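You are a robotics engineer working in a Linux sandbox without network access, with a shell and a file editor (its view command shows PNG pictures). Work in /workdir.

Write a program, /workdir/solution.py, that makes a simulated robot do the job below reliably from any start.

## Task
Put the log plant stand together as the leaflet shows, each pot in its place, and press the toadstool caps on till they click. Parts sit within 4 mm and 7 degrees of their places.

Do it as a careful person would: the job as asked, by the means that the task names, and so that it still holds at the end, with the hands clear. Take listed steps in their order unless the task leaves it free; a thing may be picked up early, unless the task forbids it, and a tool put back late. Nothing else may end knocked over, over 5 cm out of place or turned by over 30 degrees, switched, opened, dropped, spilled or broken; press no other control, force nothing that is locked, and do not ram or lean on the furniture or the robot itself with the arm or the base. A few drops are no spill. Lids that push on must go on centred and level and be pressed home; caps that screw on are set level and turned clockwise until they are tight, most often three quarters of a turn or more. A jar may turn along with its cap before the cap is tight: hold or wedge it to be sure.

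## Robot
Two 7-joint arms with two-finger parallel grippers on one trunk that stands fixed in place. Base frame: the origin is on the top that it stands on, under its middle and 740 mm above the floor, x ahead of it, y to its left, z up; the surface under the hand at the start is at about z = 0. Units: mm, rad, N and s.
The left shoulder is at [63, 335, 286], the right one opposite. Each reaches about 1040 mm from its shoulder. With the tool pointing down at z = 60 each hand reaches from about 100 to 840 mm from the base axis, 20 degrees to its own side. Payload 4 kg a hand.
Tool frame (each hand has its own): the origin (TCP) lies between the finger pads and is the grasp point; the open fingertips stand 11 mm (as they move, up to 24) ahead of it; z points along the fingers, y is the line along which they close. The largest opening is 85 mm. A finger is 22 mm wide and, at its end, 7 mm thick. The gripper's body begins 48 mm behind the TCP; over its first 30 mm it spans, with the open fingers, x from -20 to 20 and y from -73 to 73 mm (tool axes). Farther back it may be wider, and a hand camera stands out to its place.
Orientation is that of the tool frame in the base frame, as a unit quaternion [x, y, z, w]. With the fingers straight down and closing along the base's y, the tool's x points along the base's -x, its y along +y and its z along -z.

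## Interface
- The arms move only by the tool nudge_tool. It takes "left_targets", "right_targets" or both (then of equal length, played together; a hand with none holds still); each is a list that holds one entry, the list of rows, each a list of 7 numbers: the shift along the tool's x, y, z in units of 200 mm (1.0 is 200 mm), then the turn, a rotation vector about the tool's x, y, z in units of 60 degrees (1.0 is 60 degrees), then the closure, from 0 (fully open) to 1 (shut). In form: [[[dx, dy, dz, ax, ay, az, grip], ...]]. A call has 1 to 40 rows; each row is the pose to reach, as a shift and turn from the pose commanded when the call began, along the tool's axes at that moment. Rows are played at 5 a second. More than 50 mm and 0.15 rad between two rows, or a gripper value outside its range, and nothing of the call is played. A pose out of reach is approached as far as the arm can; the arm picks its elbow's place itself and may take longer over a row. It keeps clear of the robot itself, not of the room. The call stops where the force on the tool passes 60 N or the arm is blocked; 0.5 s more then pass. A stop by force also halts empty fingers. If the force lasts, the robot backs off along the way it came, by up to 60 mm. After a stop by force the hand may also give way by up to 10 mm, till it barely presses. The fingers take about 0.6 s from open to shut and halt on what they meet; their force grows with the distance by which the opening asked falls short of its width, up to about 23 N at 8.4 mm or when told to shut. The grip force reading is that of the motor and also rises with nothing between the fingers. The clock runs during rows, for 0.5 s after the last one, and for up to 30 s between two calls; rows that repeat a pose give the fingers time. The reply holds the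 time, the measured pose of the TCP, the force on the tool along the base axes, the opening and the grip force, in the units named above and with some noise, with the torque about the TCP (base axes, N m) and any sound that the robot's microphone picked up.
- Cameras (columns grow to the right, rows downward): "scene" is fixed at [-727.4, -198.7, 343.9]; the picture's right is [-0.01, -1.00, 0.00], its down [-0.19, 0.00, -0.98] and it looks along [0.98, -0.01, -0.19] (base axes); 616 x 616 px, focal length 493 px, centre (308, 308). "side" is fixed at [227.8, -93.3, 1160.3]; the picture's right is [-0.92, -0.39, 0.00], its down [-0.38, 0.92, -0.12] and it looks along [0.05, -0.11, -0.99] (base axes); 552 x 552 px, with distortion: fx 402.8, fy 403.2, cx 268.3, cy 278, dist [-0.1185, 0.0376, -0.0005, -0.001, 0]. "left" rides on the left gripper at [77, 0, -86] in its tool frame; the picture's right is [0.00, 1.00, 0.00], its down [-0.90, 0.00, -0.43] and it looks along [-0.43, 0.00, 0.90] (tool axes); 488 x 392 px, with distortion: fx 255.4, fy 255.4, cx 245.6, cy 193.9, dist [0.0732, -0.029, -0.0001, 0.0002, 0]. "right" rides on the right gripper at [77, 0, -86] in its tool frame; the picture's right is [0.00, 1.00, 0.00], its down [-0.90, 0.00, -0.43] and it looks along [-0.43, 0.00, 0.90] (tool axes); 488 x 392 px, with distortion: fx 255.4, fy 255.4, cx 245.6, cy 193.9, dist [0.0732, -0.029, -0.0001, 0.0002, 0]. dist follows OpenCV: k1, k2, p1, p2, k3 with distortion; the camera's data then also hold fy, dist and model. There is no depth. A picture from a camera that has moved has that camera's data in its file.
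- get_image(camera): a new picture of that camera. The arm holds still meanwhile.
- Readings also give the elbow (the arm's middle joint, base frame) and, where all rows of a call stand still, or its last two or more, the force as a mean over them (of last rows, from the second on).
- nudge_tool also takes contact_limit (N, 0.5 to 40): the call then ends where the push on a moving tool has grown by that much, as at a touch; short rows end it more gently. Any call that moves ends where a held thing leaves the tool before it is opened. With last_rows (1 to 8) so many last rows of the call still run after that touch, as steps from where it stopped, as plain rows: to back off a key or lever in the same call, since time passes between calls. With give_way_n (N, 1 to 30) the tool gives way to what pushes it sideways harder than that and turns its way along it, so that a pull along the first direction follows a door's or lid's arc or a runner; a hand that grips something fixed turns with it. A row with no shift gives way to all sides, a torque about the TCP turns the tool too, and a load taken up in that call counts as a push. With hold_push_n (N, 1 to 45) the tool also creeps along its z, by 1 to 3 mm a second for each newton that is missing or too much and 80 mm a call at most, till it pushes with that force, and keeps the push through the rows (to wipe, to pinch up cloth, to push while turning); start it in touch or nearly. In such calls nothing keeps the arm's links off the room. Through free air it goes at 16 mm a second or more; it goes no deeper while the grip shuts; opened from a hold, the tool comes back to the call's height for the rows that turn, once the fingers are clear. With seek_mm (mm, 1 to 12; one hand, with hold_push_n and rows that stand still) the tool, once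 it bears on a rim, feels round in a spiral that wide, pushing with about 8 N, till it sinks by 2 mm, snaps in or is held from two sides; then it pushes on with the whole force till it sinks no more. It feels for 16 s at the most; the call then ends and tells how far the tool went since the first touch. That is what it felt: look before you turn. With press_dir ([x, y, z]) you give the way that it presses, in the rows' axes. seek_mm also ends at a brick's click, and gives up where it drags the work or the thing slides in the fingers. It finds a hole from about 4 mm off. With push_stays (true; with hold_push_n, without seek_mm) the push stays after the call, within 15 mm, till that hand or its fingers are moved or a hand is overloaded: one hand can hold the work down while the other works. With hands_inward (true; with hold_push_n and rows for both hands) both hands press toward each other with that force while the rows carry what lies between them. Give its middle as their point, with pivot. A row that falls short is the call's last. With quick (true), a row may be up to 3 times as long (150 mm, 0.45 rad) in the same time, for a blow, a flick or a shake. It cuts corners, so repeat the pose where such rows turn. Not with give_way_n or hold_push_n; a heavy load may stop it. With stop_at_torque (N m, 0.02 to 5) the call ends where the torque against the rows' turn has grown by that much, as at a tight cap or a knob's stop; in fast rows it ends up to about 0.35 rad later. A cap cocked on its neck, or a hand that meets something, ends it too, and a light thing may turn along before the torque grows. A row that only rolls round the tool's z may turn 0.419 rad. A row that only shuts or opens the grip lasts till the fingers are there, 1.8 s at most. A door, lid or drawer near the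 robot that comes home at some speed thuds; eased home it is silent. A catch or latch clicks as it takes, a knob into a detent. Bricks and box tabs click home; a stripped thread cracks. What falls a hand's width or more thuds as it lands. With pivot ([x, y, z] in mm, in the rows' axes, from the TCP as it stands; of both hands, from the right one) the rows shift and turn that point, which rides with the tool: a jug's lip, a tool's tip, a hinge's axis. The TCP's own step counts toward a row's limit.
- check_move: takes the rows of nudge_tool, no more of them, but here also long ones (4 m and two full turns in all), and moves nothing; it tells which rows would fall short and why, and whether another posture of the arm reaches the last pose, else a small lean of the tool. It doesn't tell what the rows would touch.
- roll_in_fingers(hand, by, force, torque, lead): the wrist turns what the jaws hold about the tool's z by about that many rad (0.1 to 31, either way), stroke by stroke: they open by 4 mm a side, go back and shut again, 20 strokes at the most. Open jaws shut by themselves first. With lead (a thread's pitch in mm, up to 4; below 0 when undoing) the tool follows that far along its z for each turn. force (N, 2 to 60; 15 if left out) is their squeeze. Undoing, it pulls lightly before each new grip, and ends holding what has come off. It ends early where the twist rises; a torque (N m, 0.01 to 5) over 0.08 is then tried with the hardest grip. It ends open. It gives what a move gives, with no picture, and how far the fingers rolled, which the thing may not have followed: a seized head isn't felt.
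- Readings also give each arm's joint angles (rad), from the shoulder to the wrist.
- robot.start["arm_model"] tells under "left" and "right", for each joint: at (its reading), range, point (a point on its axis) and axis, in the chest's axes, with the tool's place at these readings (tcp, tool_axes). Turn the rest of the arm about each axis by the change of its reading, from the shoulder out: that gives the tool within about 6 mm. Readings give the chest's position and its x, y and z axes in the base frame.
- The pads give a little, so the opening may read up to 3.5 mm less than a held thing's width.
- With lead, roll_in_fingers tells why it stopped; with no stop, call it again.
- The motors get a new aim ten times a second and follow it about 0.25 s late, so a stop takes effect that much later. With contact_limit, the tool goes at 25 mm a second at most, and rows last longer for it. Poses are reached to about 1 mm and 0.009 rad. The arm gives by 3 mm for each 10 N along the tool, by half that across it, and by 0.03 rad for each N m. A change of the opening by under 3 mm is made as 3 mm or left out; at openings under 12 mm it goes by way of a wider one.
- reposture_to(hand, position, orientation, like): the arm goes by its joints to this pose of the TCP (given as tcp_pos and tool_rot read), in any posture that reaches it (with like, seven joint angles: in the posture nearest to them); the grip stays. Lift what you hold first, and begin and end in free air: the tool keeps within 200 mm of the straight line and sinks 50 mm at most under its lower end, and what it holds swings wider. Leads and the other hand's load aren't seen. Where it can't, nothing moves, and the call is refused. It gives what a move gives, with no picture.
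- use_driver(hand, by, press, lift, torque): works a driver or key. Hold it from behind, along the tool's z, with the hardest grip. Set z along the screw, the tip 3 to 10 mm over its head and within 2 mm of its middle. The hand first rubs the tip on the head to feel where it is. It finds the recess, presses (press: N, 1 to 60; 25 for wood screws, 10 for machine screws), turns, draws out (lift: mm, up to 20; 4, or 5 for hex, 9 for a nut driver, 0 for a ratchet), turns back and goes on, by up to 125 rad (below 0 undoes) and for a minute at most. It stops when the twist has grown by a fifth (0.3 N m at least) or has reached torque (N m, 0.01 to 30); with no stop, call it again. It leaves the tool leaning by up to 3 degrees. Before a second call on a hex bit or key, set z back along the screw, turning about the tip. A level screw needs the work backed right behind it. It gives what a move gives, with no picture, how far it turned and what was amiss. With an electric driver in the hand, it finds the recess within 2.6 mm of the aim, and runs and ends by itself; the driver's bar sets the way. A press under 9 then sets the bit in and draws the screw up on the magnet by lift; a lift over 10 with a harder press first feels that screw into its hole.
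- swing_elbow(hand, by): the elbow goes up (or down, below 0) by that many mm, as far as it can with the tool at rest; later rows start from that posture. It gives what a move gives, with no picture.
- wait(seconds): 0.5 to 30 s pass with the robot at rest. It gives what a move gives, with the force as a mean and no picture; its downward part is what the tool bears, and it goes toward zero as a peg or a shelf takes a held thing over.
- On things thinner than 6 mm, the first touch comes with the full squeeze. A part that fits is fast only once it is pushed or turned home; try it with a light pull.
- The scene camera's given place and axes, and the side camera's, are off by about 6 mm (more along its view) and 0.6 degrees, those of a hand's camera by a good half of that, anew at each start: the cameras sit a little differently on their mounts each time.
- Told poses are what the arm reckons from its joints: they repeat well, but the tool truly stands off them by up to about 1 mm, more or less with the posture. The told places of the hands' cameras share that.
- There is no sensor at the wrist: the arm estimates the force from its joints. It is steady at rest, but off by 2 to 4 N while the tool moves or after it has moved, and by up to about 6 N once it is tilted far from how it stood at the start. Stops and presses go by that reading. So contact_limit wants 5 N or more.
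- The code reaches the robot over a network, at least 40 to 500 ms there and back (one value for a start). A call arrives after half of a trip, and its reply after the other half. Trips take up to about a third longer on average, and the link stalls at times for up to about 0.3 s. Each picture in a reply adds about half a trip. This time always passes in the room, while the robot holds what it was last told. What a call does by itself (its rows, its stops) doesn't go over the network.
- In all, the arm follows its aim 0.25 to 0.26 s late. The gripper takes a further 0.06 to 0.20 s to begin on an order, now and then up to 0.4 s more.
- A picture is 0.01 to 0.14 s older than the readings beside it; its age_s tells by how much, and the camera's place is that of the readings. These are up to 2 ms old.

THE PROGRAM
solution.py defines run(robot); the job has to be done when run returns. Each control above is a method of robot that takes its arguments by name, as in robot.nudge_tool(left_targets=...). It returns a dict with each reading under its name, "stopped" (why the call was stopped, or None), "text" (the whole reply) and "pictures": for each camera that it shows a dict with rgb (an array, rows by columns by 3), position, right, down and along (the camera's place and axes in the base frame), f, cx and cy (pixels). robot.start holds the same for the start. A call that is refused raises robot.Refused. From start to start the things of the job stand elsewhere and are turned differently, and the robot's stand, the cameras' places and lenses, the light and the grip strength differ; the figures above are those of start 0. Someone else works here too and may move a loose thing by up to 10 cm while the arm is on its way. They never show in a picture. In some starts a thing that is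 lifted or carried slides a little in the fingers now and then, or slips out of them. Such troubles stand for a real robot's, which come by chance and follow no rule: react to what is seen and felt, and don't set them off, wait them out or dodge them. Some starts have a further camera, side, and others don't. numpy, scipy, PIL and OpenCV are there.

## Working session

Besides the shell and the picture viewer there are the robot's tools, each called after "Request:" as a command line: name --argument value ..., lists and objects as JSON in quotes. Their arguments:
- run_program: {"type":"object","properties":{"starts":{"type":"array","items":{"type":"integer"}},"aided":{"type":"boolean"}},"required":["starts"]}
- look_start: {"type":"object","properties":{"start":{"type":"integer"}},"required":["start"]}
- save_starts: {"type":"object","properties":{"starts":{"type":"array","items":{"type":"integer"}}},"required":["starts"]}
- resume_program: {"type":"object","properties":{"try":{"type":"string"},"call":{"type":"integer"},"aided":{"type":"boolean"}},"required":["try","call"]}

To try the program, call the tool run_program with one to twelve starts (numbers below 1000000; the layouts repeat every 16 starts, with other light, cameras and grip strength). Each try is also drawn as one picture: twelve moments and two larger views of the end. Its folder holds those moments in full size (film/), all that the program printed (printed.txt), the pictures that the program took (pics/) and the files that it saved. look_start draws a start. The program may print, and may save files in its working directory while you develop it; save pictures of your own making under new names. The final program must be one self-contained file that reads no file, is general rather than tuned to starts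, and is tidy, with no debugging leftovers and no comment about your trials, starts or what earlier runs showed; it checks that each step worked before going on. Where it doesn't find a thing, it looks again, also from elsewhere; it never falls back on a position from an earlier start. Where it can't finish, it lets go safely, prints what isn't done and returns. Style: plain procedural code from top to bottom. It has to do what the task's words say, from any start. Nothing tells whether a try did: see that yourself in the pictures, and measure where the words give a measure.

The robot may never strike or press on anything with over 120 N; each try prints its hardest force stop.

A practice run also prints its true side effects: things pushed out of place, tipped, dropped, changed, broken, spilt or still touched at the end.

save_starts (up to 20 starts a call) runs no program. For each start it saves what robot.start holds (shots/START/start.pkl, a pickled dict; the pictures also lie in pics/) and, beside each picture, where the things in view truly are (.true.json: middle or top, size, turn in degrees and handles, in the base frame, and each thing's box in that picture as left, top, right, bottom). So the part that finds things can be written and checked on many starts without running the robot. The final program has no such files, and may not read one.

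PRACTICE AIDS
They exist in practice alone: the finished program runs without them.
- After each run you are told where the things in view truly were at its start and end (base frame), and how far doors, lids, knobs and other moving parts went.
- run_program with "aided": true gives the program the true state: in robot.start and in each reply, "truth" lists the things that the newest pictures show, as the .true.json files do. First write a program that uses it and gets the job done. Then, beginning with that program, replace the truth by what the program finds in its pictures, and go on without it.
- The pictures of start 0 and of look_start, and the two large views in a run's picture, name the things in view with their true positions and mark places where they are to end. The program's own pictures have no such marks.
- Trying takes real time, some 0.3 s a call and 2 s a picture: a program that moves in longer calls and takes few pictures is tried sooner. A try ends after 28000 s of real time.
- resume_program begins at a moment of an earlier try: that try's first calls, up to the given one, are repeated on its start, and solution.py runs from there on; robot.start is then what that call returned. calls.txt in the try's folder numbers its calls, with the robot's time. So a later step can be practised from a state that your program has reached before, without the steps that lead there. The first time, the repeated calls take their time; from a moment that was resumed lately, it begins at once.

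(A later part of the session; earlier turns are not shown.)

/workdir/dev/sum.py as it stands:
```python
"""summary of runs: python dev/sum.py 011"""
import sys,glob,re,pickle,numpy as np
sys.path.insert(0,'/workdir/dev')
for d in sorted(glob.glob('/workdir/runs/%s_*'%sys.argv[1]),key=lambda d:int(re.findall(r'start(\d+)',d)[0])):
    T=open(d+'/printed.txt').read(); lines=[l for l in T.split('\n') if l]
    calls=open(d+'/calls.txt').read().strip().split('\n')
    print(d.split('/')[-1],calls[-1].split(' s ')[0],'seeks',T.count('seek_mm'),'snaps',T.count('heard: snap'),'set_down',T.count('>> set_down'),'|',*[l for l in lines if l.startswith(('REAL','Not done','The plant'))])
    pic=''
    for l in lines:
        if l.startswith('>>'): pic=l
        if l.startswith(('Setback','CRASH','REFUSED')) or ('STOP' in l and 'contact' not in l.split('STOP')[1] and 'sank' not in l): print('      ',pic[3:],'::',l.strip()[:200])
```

Request:
run_program --starts '[32,33,34,37,38,41,44,45,46,47]' --aided true

```text
start 32: the program ran to its end; ended at 783 s after 518 calls; force stops 0; side effects: none; picture: runs/015_start32/film.png
truly, at the start (base frame, mm): trunk slab middle [328.0, -155.0, 22.0], turned -45.0 degrees; tall log middle [344.0, 26.0, 60.0], turned -74.0 degrees; log saucer middle [295.0, -330.0, 11.0], turned -110.0 degrees; orange pot middle [537.0, -198.0, 25.0], turned 21.0 degrees; medium log middle [-6.0, 142.0, 42.0], turned 146.0 degrees; log saucer middle [404.0, -348.0, 11.0], turned -45.0 degrees; white pot middle [470.0, -549.0, 25.0], turned 44.0 degrees; short log middle [113.0, 184.0, 25.0], turned -134.0 degrees; log saucer middle [352.0, -474.0, 11.0], turned -14.0 degrees; blue pot middle [499.0, -297.0, 25.0], turned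 -47.0 degrees; toadstool stalk middle [285.0, 131.0, 22.0], turned 140.0 degrees; toadstool stalk middle [456.0, -57.0, 22.0], turned 43.0 degrees; toadstool cap middle [278.0, 52.0, 10.0], turned 56.0 degrees; toadstool cap middle [201.0, -1.0, 10.0], turned -153.0 degrees; plant stand leaflet middle [570.0, 23.0, 133.0], turned -45.0 degrees
truly, at the end (base frame, mm): trunk slab middle [328.0, -155.0, 22.0], turned -45.0 degrees; tall log middle [324.0, -96.0, 87.0], turned -88.0 degrees; log saucer middle [294.0, -183.0, 78.0], turned -140.0 degrees; orange pot middle [325.0, -97.0, 176.0], turned 51.0 degrees; medium log middle [384.0, -168.0, 69.0], turned 86.0 degrees; log saucer middle [384.0, -167.0, 113.0], turned -30.0 degrees; white pot middle [385.0, -167.0, 141.0], turned 123.0 degrees; short log middle [294.0, -183.0, 52.0], turned -104.0 degrees; log saucer middle [324.0, -96.0, 148.0], turned -50.0 degrees; blue pot middle [295.0, -182.0, 106.0], turned 13.0 degrees; toadstool stalk middle [348.0, -236.0, 49.0], turned 40.0 degrees; toadstool stalk middle [250.0, -113.0, 49.0], turned 30.0 degrees; toadstool cap middle [348.0, -236.0, 73.0], turned 41.0 degrees; toadstool cap middle [250.0, -113.0, 74.0], turned -153.0 degrees; plant stand leaflet middle [570.0, 23.0, 133.0], turned -45.0 degrees; medium cork ring middle [-85.0, 191.0, 8.0], turned -45.0 degrees

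start 33: the program ran to its end; ended at 629 s after 451 calls; force stops 0; side effects: none; picture: runs/015_start33/film.png
truly, at the start (base frame, mm): trunk slab middle [322.0, -192.0, 22.0], turned -90.0 degrees; tall log middle [142.0, -97.0, 60.0], turned -47.0 degrees; log saucer middle [174.0, -324.0, 11.0], turned 79.0 degrees; orange pot middle [340.0, -400.0, 25.0], turned 70.0 degrees; medium log middle [73.0, -133.0, 42.0], turned -102.0 degrees; log saucer middle [84.0, -521.0, 11.0], turned -117.0 degrees; white pot middle [173.0, -434.0, 25.0], turned 158.0 degrees; short log middle [237.0, -3.0, 25.0], turned -48.0 degrees; log saucer middle [352.0, -529.0, 11.0], turned -73.0 degrees; blue pot middle [479.0, -116.0, 25.0], turned 122.0 degrees; toadstool stalk middle [497.0, -194.0, 22.0], turned -76.0 degrees; toadstool stalk middle [168.0, -157.0, 22.0], turned -11.0 degrees; toadstool cap middle [287.0, 206.0, 10.0], turned 177.0 degrees; toadstool cap middle [518.0, 20.0, 10.0], turned 98.0 degrees; plant stand leaflet middle [625.0, -235.0, 133.0], turned -91.0 degrees
truly, at the end (base frame, mm): trunk slab middle [322.0, -192.0, 22.0], turned -90.0 degrees; tall log middle [361.0, -147.0, 87.0], turned -32.0 degrees; log saucer middle [353.0, -241.0, 113.0], turned 124.0 degrees; orange pot middle [360.0, -146.0, 176.0], turned 100.0 degrees; medium log middle [353.0, -241.0, 69.0], turned -72.0 degrees; log saucer middle [361.0, -148.0, 148.0], turned -162.0 degrees; white pot middle [353.0, -240.0, 141.0], turned 113.0 degrees; short log middle [279.0, -187.0, 52.0], turned 12.0 degrees; log saucer middle [278.0, -188.0, 78.0], turned -28.0 degrees; blue pot middle [278.0, -189.0, 106.0], turned 106.0 degrees; toadstool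 stalk middle [279.0, -263.0, 49.0], turned -92.0 degrees; toadstool stalk middle [297.0, -106.0, 49.0], turned 1.0 degrees; toadstool cap middle [279.0, -263.0, 74.0], turned -3.0 degrees; toadstool cap middle [297.0, -106.0, 73.0], turned -46.0 degrees; plant stand leaflet middle [625.0, -235.0, 133.0], turned -91.0 degrees

start 34: the program ran to its end; ended at 658 s after 443 calls; force stops 0; side effects: none; picture: runs/015_start34/film.png
truly, at the start (base frame, mm): trunk slab middle [299.0, -151.0, 22.0], turned -42.0 degrees; tall log middle [180.0, 169.0, 60.0], turned 109.0 degrees; log saucer middle [299.0, -392.0, 11.0], turned -98.0 degrees; orange pot middle [614.0, -148.0, 25.0], turned 164.0 degrees; medium log middle [78.0, 203.0, 42.0], turned -113.0 degrees; log saucer middle [479.0, -237.0, 11.0], turned -132.0 degrees; white pot middle [725.0, -217.0, 25.0], turned -168.0 degrees; short log middle [55.0, 74.0, 25.0], turned -157.0 degrees; log saucer middle [461.0, -389.0, 11.0], turned -99.0 degrees; blue pot middle [609.0, -368.0, 25.0], turned 151.0 degrees; toadstool stalk middle [183.0, 40.0, 22.0], turned -47.0 degrees; toadstool stalk middle [451.0, -70.0, 22.0], turned -138.0 degrees; toadstool cap middle [221.0, -315.0, 10.0], turned -88.0 degrees; toadstool cap middle [116.0, -188.0, 10.0], turned 138.0 degrees; plant stand leaflet middle [472.0, 123.0, 133.0], turned -44.0 degrees
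truly, at the end (base frame, mm): trunk slab middle [299.0, -151.0, 22.0], turned -42.0 degrees; tall log middle [291.0, -93.0, 87.0], turned 49.0 degrees; log saucer middle [291.0, -93.0, 148.0], turned -128.0 degrees; orange pot middle [290.0, -92.0, 176.0], turned -151.0 degrees; medium log middle [355.0, -161.0, 69.0], turned 67.0 degrees; log saucer middle [266.0, -181.0, 78.0], turned -117.0 degrees; white pot middle [354.0, -160.0, 141.0], turned -109.0 degrees; short log middle [266.0, -181.0, 52.0], turned -127.0 degrees; log saucer middle [355.0, -161.0, 113.0], turned -69.0 degrees; blue pot middle [265.0, -180.0, 106.0], turned -134.0 degrees; toadstool stalk middle [322.0, -231.0, 49.0], turned -48.0 degrees; toadstool stalk middle [218.0, -113.0, 49.0], turned -167.0 degrees; toadstool cap middle [218.0, -113.0, 73.0], turned -148.0 degrees; toadstool cap middle [322.0, -231.0, 73.0], turned 153.0 degrees; plant stand leaflet middle [472.0, 123.0, 133.0], turned -44.0 degrees

start 37: the program ran to its end; ended at 691 s after 470 calls; force stops 0; side effects: none; picture: runs/015_start37/film.png
truly, at the start (base frame, mm): trunk slab middle [222.0, -190.0, 22.0], turned -45.0 degrees; tall log middle [110.0, -33.0, 60.0], turned -109.0 degrees; log saucer middle [274.0, -404.0, 11.0], turned -168.0 degrees; orange pot middle [431.0, -291.0, 25.0], turned 162.0 degrees; medium log middle [62.0, -236.0, 42.0], turned -28.0 degrees; log saucer middle [355.0, -342.0, 11.0], turned 98.0 degrees; white pot middle [630.0, -290.0, 25.0], turned 108.0 degrees; short log middle [167.0, 64.0, 25.0], turned -153.0 degrees; log saucer middle [520.0, -480.0, 11.0], turned 62.0 degrees; blue pot middle [528.0, -310.0, 25.0], turned -163.0 degrees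; toadstool stalk middle [176.0, -346.0, 22.0], turned 19.0 degrees; toadstool stalk middle [358.0, -128.0, 22.0], turned -87.0 degrees; toadstool cap middle [48.0, 80.0, 10.0], turned 123.0 degrees; toadstool cap middle [119.0, 193.0, 10.0], turned 91.0 degrees; plant stand leaflet middle [420.0, 32.0, 133.0], turned -46.0 degrees
truly, at the end (base frame, mm): trunk slab middle [220.0, -189.0, 22.0], turned -46.0 degrees; tall log middle [217.0, -130.0, 87.0], turned -94.0 degrees; log saucer middle [186.0, -217.0, 78.0], turned -153.0 degrees; orange pot middle [216.0, -129.0, 176.0], turned -153.0 degrees; medium log middle [276.0, -203.0, 69.0], turned 17.0 degrees; log saucer middle [216.0, -130.0, 148.0], turned 143.0 degrees; white pot middle [276.0, -202.0, 141.0], turned 153.0 degrees; short log middle [186.0, -216.0, 52.0], turned 43.0 degrees; log saucer middle [276.0, -203.0, 113.0], turned 123.0 degrees; blue pot middle [187.0, -217.0, 106.0], turned 107.0 degrees; toadstool stalk middle [239.0, -270.0, 49.0], turned -11.0 degrees; toadstool stalk middle [143.0, -145.0, 49.0], turned -103.0 degrees; toadstool cap middle [239.0, -270.0, 73.0], turned 93.0 degrees; toadstool cap middle [143.0, -145.0, 73.0], turned -149.0 degrees; plant stand leaflet middle [420.0, 32.0, 133.0], turned -46.0 degrees

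start 38: the program ran to its end; ended at 1049 s after 759 calls; force stops 0; side effects: none; picture: runs/015_start38/film.png
truly, at the start (base frame, mm): trunk slab middle [289.0, -276.0, 22.0], turned -139.0 degrees; tall log middle [238.0, -119.0, 60.0], turned -68.0 degrees; log saucer middle [465.0, -376.0, 11.0], turned 7.0 degrees; orange pot middle [509.0, -283.0, 25.0], turned -147.0 degrees; medium log middle [214.0, 53.0, 42.0], turned -41.0 degrees; log saucer middle [345.0, -489.0, 11.0], turned 173.0 degrees; white pot middle [248.0, -578.0, 25.0], turned -169.0 degrees; short log middle [67.0, -89.0, 25.0], turned -42.0 degrees; log saucer middle [589.0, -585.0, 11.0], turned 111.0 degrees; blue pot middle [576.0, -395.0, 25.0], turned -97.0 degrees; toadstool stalk middle [183.0, -28.0, 22.0], turned 40.0 degrees; toadstool stalk middle [344.0, -85.0, 22.0], turned 88.0 degrees; toadstool cap middle [93.0, 143.0, 10.0], turned -176.0 degrees; toadstool cap middle [146.0, -181.0, 10.0], turned -99.0 degrees; plant stand leaflet middle [505.0, -47.0, 133.0], turned -45.0 degrees
truly, at the end (base frame, mm): trunk slab middle [289.0, -276.0, 22.0], turned -139.0 degrees; tall log middle [348.0, -275.0, 87.0], turned -83.0 degrees; log saucer middle [272.0, -331.0, 113.0], turned 66.0 degrees; orange pot middle [347.0, -274.0, 176.0], turned -147.0 degrees; medium log middle [273.0, -331.0, 69.0], turned -42.0 degrees; log saucer middle [263.0, -240.0, 78.0], turned -127.0 degrees; white pot middle [272.0, -331.0, 141.0], turned -125.0 degrees; short log middle [263.0, -240.0, 52.0], turned 19.0 degrees; log saucer middle [348.0, -275.0, 148.0], turned 171.0 degrees; blue pot middle [262.0, -240.0, 106.0], turned -6.0 degrees; toadstool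 stalk middle [336.0, -200.0, 49.0], turned 54.0 degrees; toadstool stalk middle [208.0, -290.0, 49.0], turned -132.0 degrees; toadstool cap middle [442.0, -445.0, 10.0], turned 43.0 degrees; toadstool cap middle [336.0, -200.0, 73.0], turned -99.0 degrees; small cork ring middle [-240.0, 205.0, 8.0], turned -45.0 degrees; large cork ring middle [-180.0, 145.0, 8.0], turned -45.0 degrees

start 41: the program ran to its end; ended at 969 s after 595 calls; force stops 0; side effects: none; picture: runs/015_start41/film.png
truly, at the start (base frame, mm): trunk slab middle [348.0, -196.0, 22.0], turned -51.0 degrees; tall log middle [264.0, 61.0, 60.0], turned 132.0 degrees; log saucer middle [260.0, -413.0, 11.0], turned 54.0 degrees; orange pot middle [485.0, -357.0, 25.0], turned 180.0 degrees; medium log middle [98.0, 71.0, 42.0], turned -11.0 degrees; log saucer middle [529.0, -462.0, 11.0], turned 141.0 degrees; white pot middle [711.0, -423.0, 25.0], turned 61.0 degrees; short log middle [42.0, -130.0, 25.0], turned -154.0 degrees; log saucer middle [623.0, -582.0, 11.0], turned 179.0 degrees; blue pot middle [515.0, -272.0, 25.0], turned 28.0 degrees; toadstool stalk middle [191.0, -29.0, 22.0], turned 74.0 degrees; toadstool stalk middle [123.0, -76.0, 22.0], turned 62.0 degrees; toadstool cap middle [155.0, -218.0, 10.0], turned 7.0 degrees; toadstool cap middle [178.0, -94.0, 10.0], turned -126.0 degrees; plant stand leaflet middle [505.0, -47.0, 133.0], turned -45.0 degrees
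truly, at the end (base frame, mm): trunk slab middle [348.0, -196.0, 22.0], turned -51.0 degrees; tall log middle [350.0, -137.0, 87.0], turned 117.0 degrees; log saucer middle [311.0, -220.0, 78.0], turned 159.0 degrees; orange pot middle [351.0, -136.0, 176.0], turned -151.0 degrees; medium log middle [402.0, -215.0, 69.0], turned -84.0 degrees; log saucer middle [402.0, -214.0, 113.0], turned 171.0 degrees; white pot middle [403.0, -214.0, 141.0], turned 121.0 degrees; short log middle [311.0, -220.0, 52.0], turned -140.0 degrees; log saucer middle [350.0, -137.0, 148.0], turned -91.0 degrees; blue pot middle [311.0, -219.0, 106.0], turned 57.0 degrees; toadstool stalk middle [274.0, -145.0, 49.0], turned 82.0 degrees; toadstool stalk middle [357.0, -278.0, 49.0], turned 92.0 degrees; toadstool cap middle [357.0, -278.0, 73.0], turned 38.0 degrees; toadstool cap middle [274.0, -145.0, 73.0], turned -112.0 degrees; plant stand leaflet middle [505.0, -47.0, 133.0], turned -45.0 degrees

start 44: the program ran to its end; ended at 555 s after 413 calls; force stops 0; side effects: none; picture: runs/015_start44/film.png
truly, at the start (base frame, mm): trunk slab middle [280.0, -127.0, 22.0], turned -141.0 degrees; tall log middle [99.0, -183.0, 60.0], turned 34.0 degrees; log saucer middle [319.0, -362.0, 11.0], turned 141.0 degrees; orange pot middle [553.0, -268.0, 25.0], turned -18.0 degrees; medium log middle [159.0, 294.0, 42.0], turned 112.0 degrees; log saucer middle [638.0, -305.0, 11.0], turned 135.0 degrees; white pot middle [569.0, -174.0, 25.0], turned 37.0 degrees; short log middle [187.0, 53.0, 25.0], turned -70.0 degrees; log saucer middle [529.0, -497.0, 11.0], turned -91.0 degrees; blue pot middle [435.0, -288.0, 25.0], turned 6.0 degrees; toadstool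 stalk middle [82.0, 75.0, 22.0], turned -40.0 degrees; toadstool stalk middle [410.0, -191.0, 22.0], turned 73.0 degrees; toadstool cap middle [256.0, 102.0, 10.0], turned -68.0 degrees; toadstool cap middle [122.0, -10.0, 10.0], turned 14.0 degrees; plant stand leaflet middle [487.0, 108.0, 133.0], turned -45.0 degrees
truly, at the end (base frame, mm): trunk slab middle [280.0, -127.0, 22.0], turned -141.0 degrees; tall log middle [339.0, -129.0, 87.0], turned 60.0 degrees; log saucer middle [261.0, -181.0, 113.0], turned 141.0 degrees; orange pot middle [339.0, -128.0, 176.0], turned 12.0 degrees; medium log middle [261.0, -181.0, 69.0], turned 157.0 degrees; log saucer middle [338.0, -128.0, 148.0], turned 180.0 degrees; white pot middle [262.0, -180.0, 141.0], turned 67.0 degrees; short log middle [256.0, -90.0, 52.0], turned -55.0 degrees; log saucer middle [256.0, -89.0, 78.0], turned -12.0 degrees; blue pot middle [255.0, -89.0, 106.0], turned 50.0 degrees; toadstool stalk middle [198.0, -137.0, 49.0], turned -34.0 degrees; toadstool stalk middle [330.0, -52.0, 49.0], turned 102.0 degrees; toadstool cap middle [331.0, -52.0, 74.0], turned -83.0 degrees; toadstool cap middle [198.0, -137.0, 73.0], turned 55.0 degrees; plant stand leaflet middle [487.0, 108.0, 133.0], turned -45.0 degrees; medium cork ring middle [-120.0, 226.0, 8.0], turned -45.0 degrees

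start 45: the program ran to its end; ended at 815 s after 459 calls; force stops 0; side effects: none; picture: runs/015_start45/film.png
truly, at the start (base frame, mm): trunk slab middle [309.0, -124.0, 22.0], turned 135.0 degrees; tall log middle [35.0, 235.0, 60.0], turned 24.0 degrees; log saucer middle [221.0, -362.0, 11.0], turned -143.0 degrees; orange pot middle [429.0, -482.0, 25.0], turned -98.0 degrees; medium log middle [245.0, 49.0, 42.0], turned 47.0 degrees; log saucer middle [374.0, -338.0, 11.0], turned -125.0 degrees; white pot middle [512.0, -232.0, 25.0], turned -79.0 degrees; short log middle [118.0, 151.0, 25.0], turned 119.0 degrees; log saucer middle [648.0, -262.0, 11.0], turned 99.0 degrees; blue pot middle [445.0, -274.0, 25.0], turned 27.0 degrees; toadstool stalk middle [209.0, 153.0, 22.0], turned 172.0 degrees; toadstool stalk middle [127.0, -227.0, 22.0], turned 118.0 degrees; toadstool cap middle [338.0, 27.0, 10.0], turned 54.0 degrees; toadstool cap middle [101.0, -173.0, 10.0], turned 107.0 degrees; plant stand leaflet middle [513.0, 79.0, 133.0], turned -45.0 degrees
truly, at the end (base frame, mm): trunk slab middle [309.0, -124.0, 22.0], turned 135.0 degrees; tall log middle [313.0, -183.0, 87.0], turned -167.0 degrees; log saucer middle [314.0, -182.0, 148.0], turned -173.0 degrees; orange pot middle [315.0, -181.0, 176.0], turned -52.0 degrees; medium log middle [253.0, -111.0, 69.0], turned 52.0 degrees; log saucer middle [253.0, -111.0, 113.0], turned -80.0 degrees; white pot middle [254.0, -110.0, 141.0], turned -38.0 degrees; short log middle [343.0, -97.0, 52.0], turned 74.0 degrees; log saucer middle [344.0, -97.0, 78.0], turned 159.0 degrees; blue pot middle [344.0, -95.0, 106.0], turned 57.0 degrees; toadstool stalk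 middle [387.0, -167.0, 49.0], turned 96.0 degrees; toadstool stalk middle [290.0, -43.0, 49.0], turned -153.0 degrees; toadstool cap middle [387.0, -167.0, 73.0], turned 54.0 degrees; toadstool cap middle [290.0, -43.0, 73.0], turned 168.0 degrees; plant stand leaflet middle [513.0, 79.0, 133.0], turned -45.0 degrees

start 46: the program ran to its end; ended at 867 s after 529 calls; force stops 0; side effects: none; picture: runs/015_start46/film.png
truly, at the start (base frame, mm): trunk slab middle [293.0, -120.0, 22.0], turned -45.0 degrees; tall log middle [181.0, -264.0, 60.0], turned -143.0 degrees; log saucer middle [626.0, -179.0, 11.0], turned 134.0 degrees; orange pot middle [530.0, -260.0, 25.0], turned 78.0 degrees; medium log middle [216.0, 152.0, 42.0], turned 55.0 degrees; log saucer middle [439.0, -244.0, 11.0], turned -44.0 degrees; white pot middle [451.0, -496.0, 25.0], turned 151.0 degrees; short log middle [8.0, 231.0, 25.0], turned -146.0 degrees; log saucer middle [364.0, -343.0, 11.0], turned 104.0 degrees; blue pot middle [274.0, -295.0, 25.0], turned 53.0 degrees; toadstool stalk middle [-28.0, 122.0, 22.0], turned -35.0 degrees; toadstool stalk middle [421.0, -73.0, 22.0], turned 47.0 degrees; toadstool cap middle [347.0, 26.0, 10.0], turned -166.0 degrees; toadstool cap middle [38.0, -172.0, 10.0], turned -75.0 degrees; plant stand leaflet middle [499.0, 84.0, 133.0], turned -45.0 degrees
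truly, at the end (base frame, mm): trunk slab middle [293.0, -120.0, 22.0], turned -45.0 degrees; tall log middle [289.0, -61.0, 87.0], turned -173.0 degrees; log saucer middle [349.0, -133.0, 113.0], turned 149.0 degrees; orange pot middle [289.0, -61.0, 176.0], turned 122.0 degrees; medium log middle [349.0, -133.0, 69.0], turned -5.0 degrees; log saucer middle [259.0, -148.0, 78.0], turned -14.0 degrees; white pot middle [349.0, -132.0, 141.0], turned -151.0 degrees; short log middle [259.0, -148.0, 52.0], turned 34.0 degrees; log saucer middle [289.0, -61.0, 148.0], turned 164.0 degrees; blue pot middle [259.0, -148.0, 106.0], turned 67.0 degrees; toadstool stalk middle [312.0, -200.0, 49.0], turned -95.0 degrees; toadstool stalk middle [214.0, -77.0, 49.0], turned 35.0 degrees; toadstool cap middle [214.0, -77.0, 74.0], turned 175.0 degrees; toadstool cap middle [312.0, -200.0, 73.0], turned -15.0 degrees; medium cork ring middle [-120.0, 226.0, 8.0], turned -45.0 degrees; plant stand leaflet middle [499.0, 84.0, 133.0], turned -45.0 degrees

start 47: the program ran to its end; ended at 2007 s after 975 calls; force stops 0; side effects: none; picture: runs/015_start47/film.png
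truly, at the start (base frame, mm): trunk slab middle [248.0, -240.0, 22.0], turned 38.0 degrees; tall log middle [210.0, -18.0, 60.0], turned -174.0 degrees; log saucer middle [258.0, -479.0, 11.0], turned -9.0 degrees; orange pot middle [583.0, -475.0, 25.0], turned -16.0 degrees; medium log middle [84.0, 121.0, 42.0], turned 69.0 degrees; log saucer middle [621.0, -260.0, 11.0], turned 40.0 degrees; white pot middle [162.0, -397.0, 25.0], turned 118.0 degrees; short log middle [210.0, 133.0, 25.0], turned 97.0 degrees; log saucer middle [514.0, -415.0, 11.0], turned -48.0 degrees; blue pot middle [589.0, -363.0, 25.0], turned 88.0 degrees; toadstool stalk middle [-21.0, -144.0, 22.0], turned -113.0 degrees; toadstool stalk middle [121.0, 44.0, 22.0], turned -118.0 degrees; toadstool cap middle [101.0, -160.0, 10.0], turned -165.0 degrees; toadstool cap middle [308.0, -59.0, 10.0], turned -114.0 degrees; plant stand leaflet middle [477.0, -10.0, 133.0], turned -44.0 degrees
truly, at the end (base frame, mm): trunk slab middle [248.0, -240.0, 22.0], turned 38.0 degrees; tall log middle [189.0, -236.0, 87.0], turned -114.0 degrees; log saucer middle [190.0, -236.0, 148.0], turned -3.0 degrees; orange pot middle [191.0, -235.0, 176.0], turned 105.0 degrees; medium log middle [268.0, -186.0, 69.0], turned 84.0 degrees; log saucer middle [621.0, -260.0, 11.0], turned 40.0 degrees; white pot middle [270.0, -187.0, 141.0], turned 103.0 degrees; short log middle [271.0, -277.0, 52.0], turned -145.0 degrees; log saucer middle [268.0, -186.0, 113.0], turned 57.0 degrees; blue pot middle [589.0, -363.0, 25.0], turned 88.0 degrees; toadstool stalk middle [196.0, -313.0, 49.0], turned -67.0 degrees; toadstool stalk middle [330.0, -231.0, 49.0], turned -147.0 degrees; toadstool cap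 middle [196.0, -313.0, 73.0], turned -121.0 degrees; toadstool cap middle [330.0, -231.0, 73.0], turned -114.0 degrees; small cork ring middle [-240.0, 276.0, 8.0], turned -45.0 degrees; large cork ring middle [-180.0, 216.0, 8.0], turned -45.0 degrees
```

```bash
cd /workdir; ls runs | tail -15; wc -l src/*.py; python dev/sum.py 015
```

```text
014_start15
014_start2
014_start5
014_start6
014_start9
015_start32
015_start33
015_start34
015_start37
015_start38
015_start41
015_start44
015_start45
015_start46
015_start47
  127 src/p0_head.py
  241 src/p1_arm.py
  233 src/p2_move.py
  142 src/p3a_view.py
  129 src/p3b_model.py
  126 src/p3c_room.py
  104 src/p3d_parts.py
  179 src/p4_plan.py
  227 src/p5_stock.py
  274 src/p6_job.py
 1782 total
015_start32 518 783.0 seeks 2 snaps 2 set_down 1 | The plant stand is put together. REAL 931 CPU 73 pics 171 MB 277
       seat 3 left pic 56 :: Setback: the left hand did not get where it was sent
       seat 9 right pic 116 :: 363 repos r 563.1 [405.1, -322.7, 167.1] F [-0.3, -0.9, 0.5] gap 0.0 19.9 0.08  ['heard: thud'] STOP stopped (right hand): the held thing left the tool
       seat 9 right pic 116 :: Setback: the part left the right hand
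015_start33 451 628.8 seeks 1 snaps 2 set_down 1 | The plant stand is put together. REAL 777 CPU 51 pics 144 MB 276
       seat 2 left pic 43 :: Setback: the cap did not go onto its seat
015_start34 443 657.6 seeks 1 snaps 2 set_down 0 | The plant stand is put together. REAL 827 CPU 44 pics 132 MB 271
015_start37 470 690.4 seeks 2 snaps 2 set_down 0 | The plant stand is put together. REAL 876 CPU 71 pics 136 MB 284
015_start38 759 1048.8 seeks 1 snaps 1 set_down 14 | Not done: cap (right peg) REAL 1256 CPU 147 pics 246 MB 427
015_start41 594 968.7 seeks 1 snaps 2 set_down 1 | The plant stand is put together. REAL 1185 CPU 121 pics 175 MB 277
       fetch 5 ('medium log', 'medium', 27) pic 66 :: 247 nudge r 405.2 [98.4, 70.0, 159.4] F [-1.5, 0.9, -0.6] gap 0.0 31.4    STOP stopped in row 3 (right hand): the held thing left the tool
       fetch 5 ('medium log', 'medium', 27) pic 66 :: Setback: stopped in row 3 (right hand): the held thing left the tool; the commanded pose is now the measured one
       fetch 5 ('medium log', 'medium', 27) pic 84 :: 313 nudge r 530.6 [176.2, 87.0, 124.3] F [-1.1, -0.7, -1.2] gap 0.0 30.9    STOP stopped in row 3 (right hand): the held thing left the tool
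       fetch 5 ('medium log', 'medium', 27) pic 84 :: Setback: stopped in row 3 (right hand): the held thing left the tool; the commanded pose is now the measured one
       fetch 5 ('medium log', 'medium', 27) pic 108 :: REFUSED 397 reposture_to it found no way there; nothing moved [ 0.42  0.27 -1.87  2.45 -1.7   1.24 -1.94]
015_start44 413 554.8 seeks 1 snaps 2 set_down 0 | The plant stand is put together. REAL 677 CPU 42 pics 131 MB 271
015_start45 459 815.0 seeks 0 snaps 2 set_down 0 | The plant stand is put together. REAL 924 CPU 49 pics 132 MB 277
015_start46 529 866.3 seeks 1 snaps 2 set_down 0 | The plant stand is put together. REAL 967 CPU 58 pics 160 MB 272
       seat 2 left pic 42 :: Setback: the left hand did not get where it was sent
       seat 4 right pic 71 :: Setback: the slab is not where it was
       fetch 11 ('white pot', 'medium', 116) pic 128 :: Setback: the white pot is not where it was
015_start47 975 2007.1 seeks 5 snaps 2 set_down 4 | Not done: saucer (short peg), blue pot (short peg) REAL 2246 CPU 322 pics 264 MB 520
       seat 7 right pic 106 :: Setback: the right hand did not get where it was sent
       seat 7 right pic 110 :: Setback: the right hand did not get where it was sent
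       seat 7 right pic 114 :: Setback: the right hand did not get where it was sent
       seat 7 right pic 118 :: Setback: the saucer did not go onto its seat
       seat 7 right pic 131 :: Setback: the right hand did not get where it was sent
       seat 7 right pic 135 :: Setback: the right hand did not get where it was sent
       seat 7 right pic 139 :: Setback: the right hand did not get where it was sent
       seat 7 right pic 143 :: Setback: the saucer did not go onto its seat
       seat 7 right pic 156 :: Setback: the right hand did not get where it was sent
       seat 7 right pic 160 :: Setback: the right hand did not get where it was sent
       seat 7 right pic 164 :: Setback: the saucer did not go onto its seat
```

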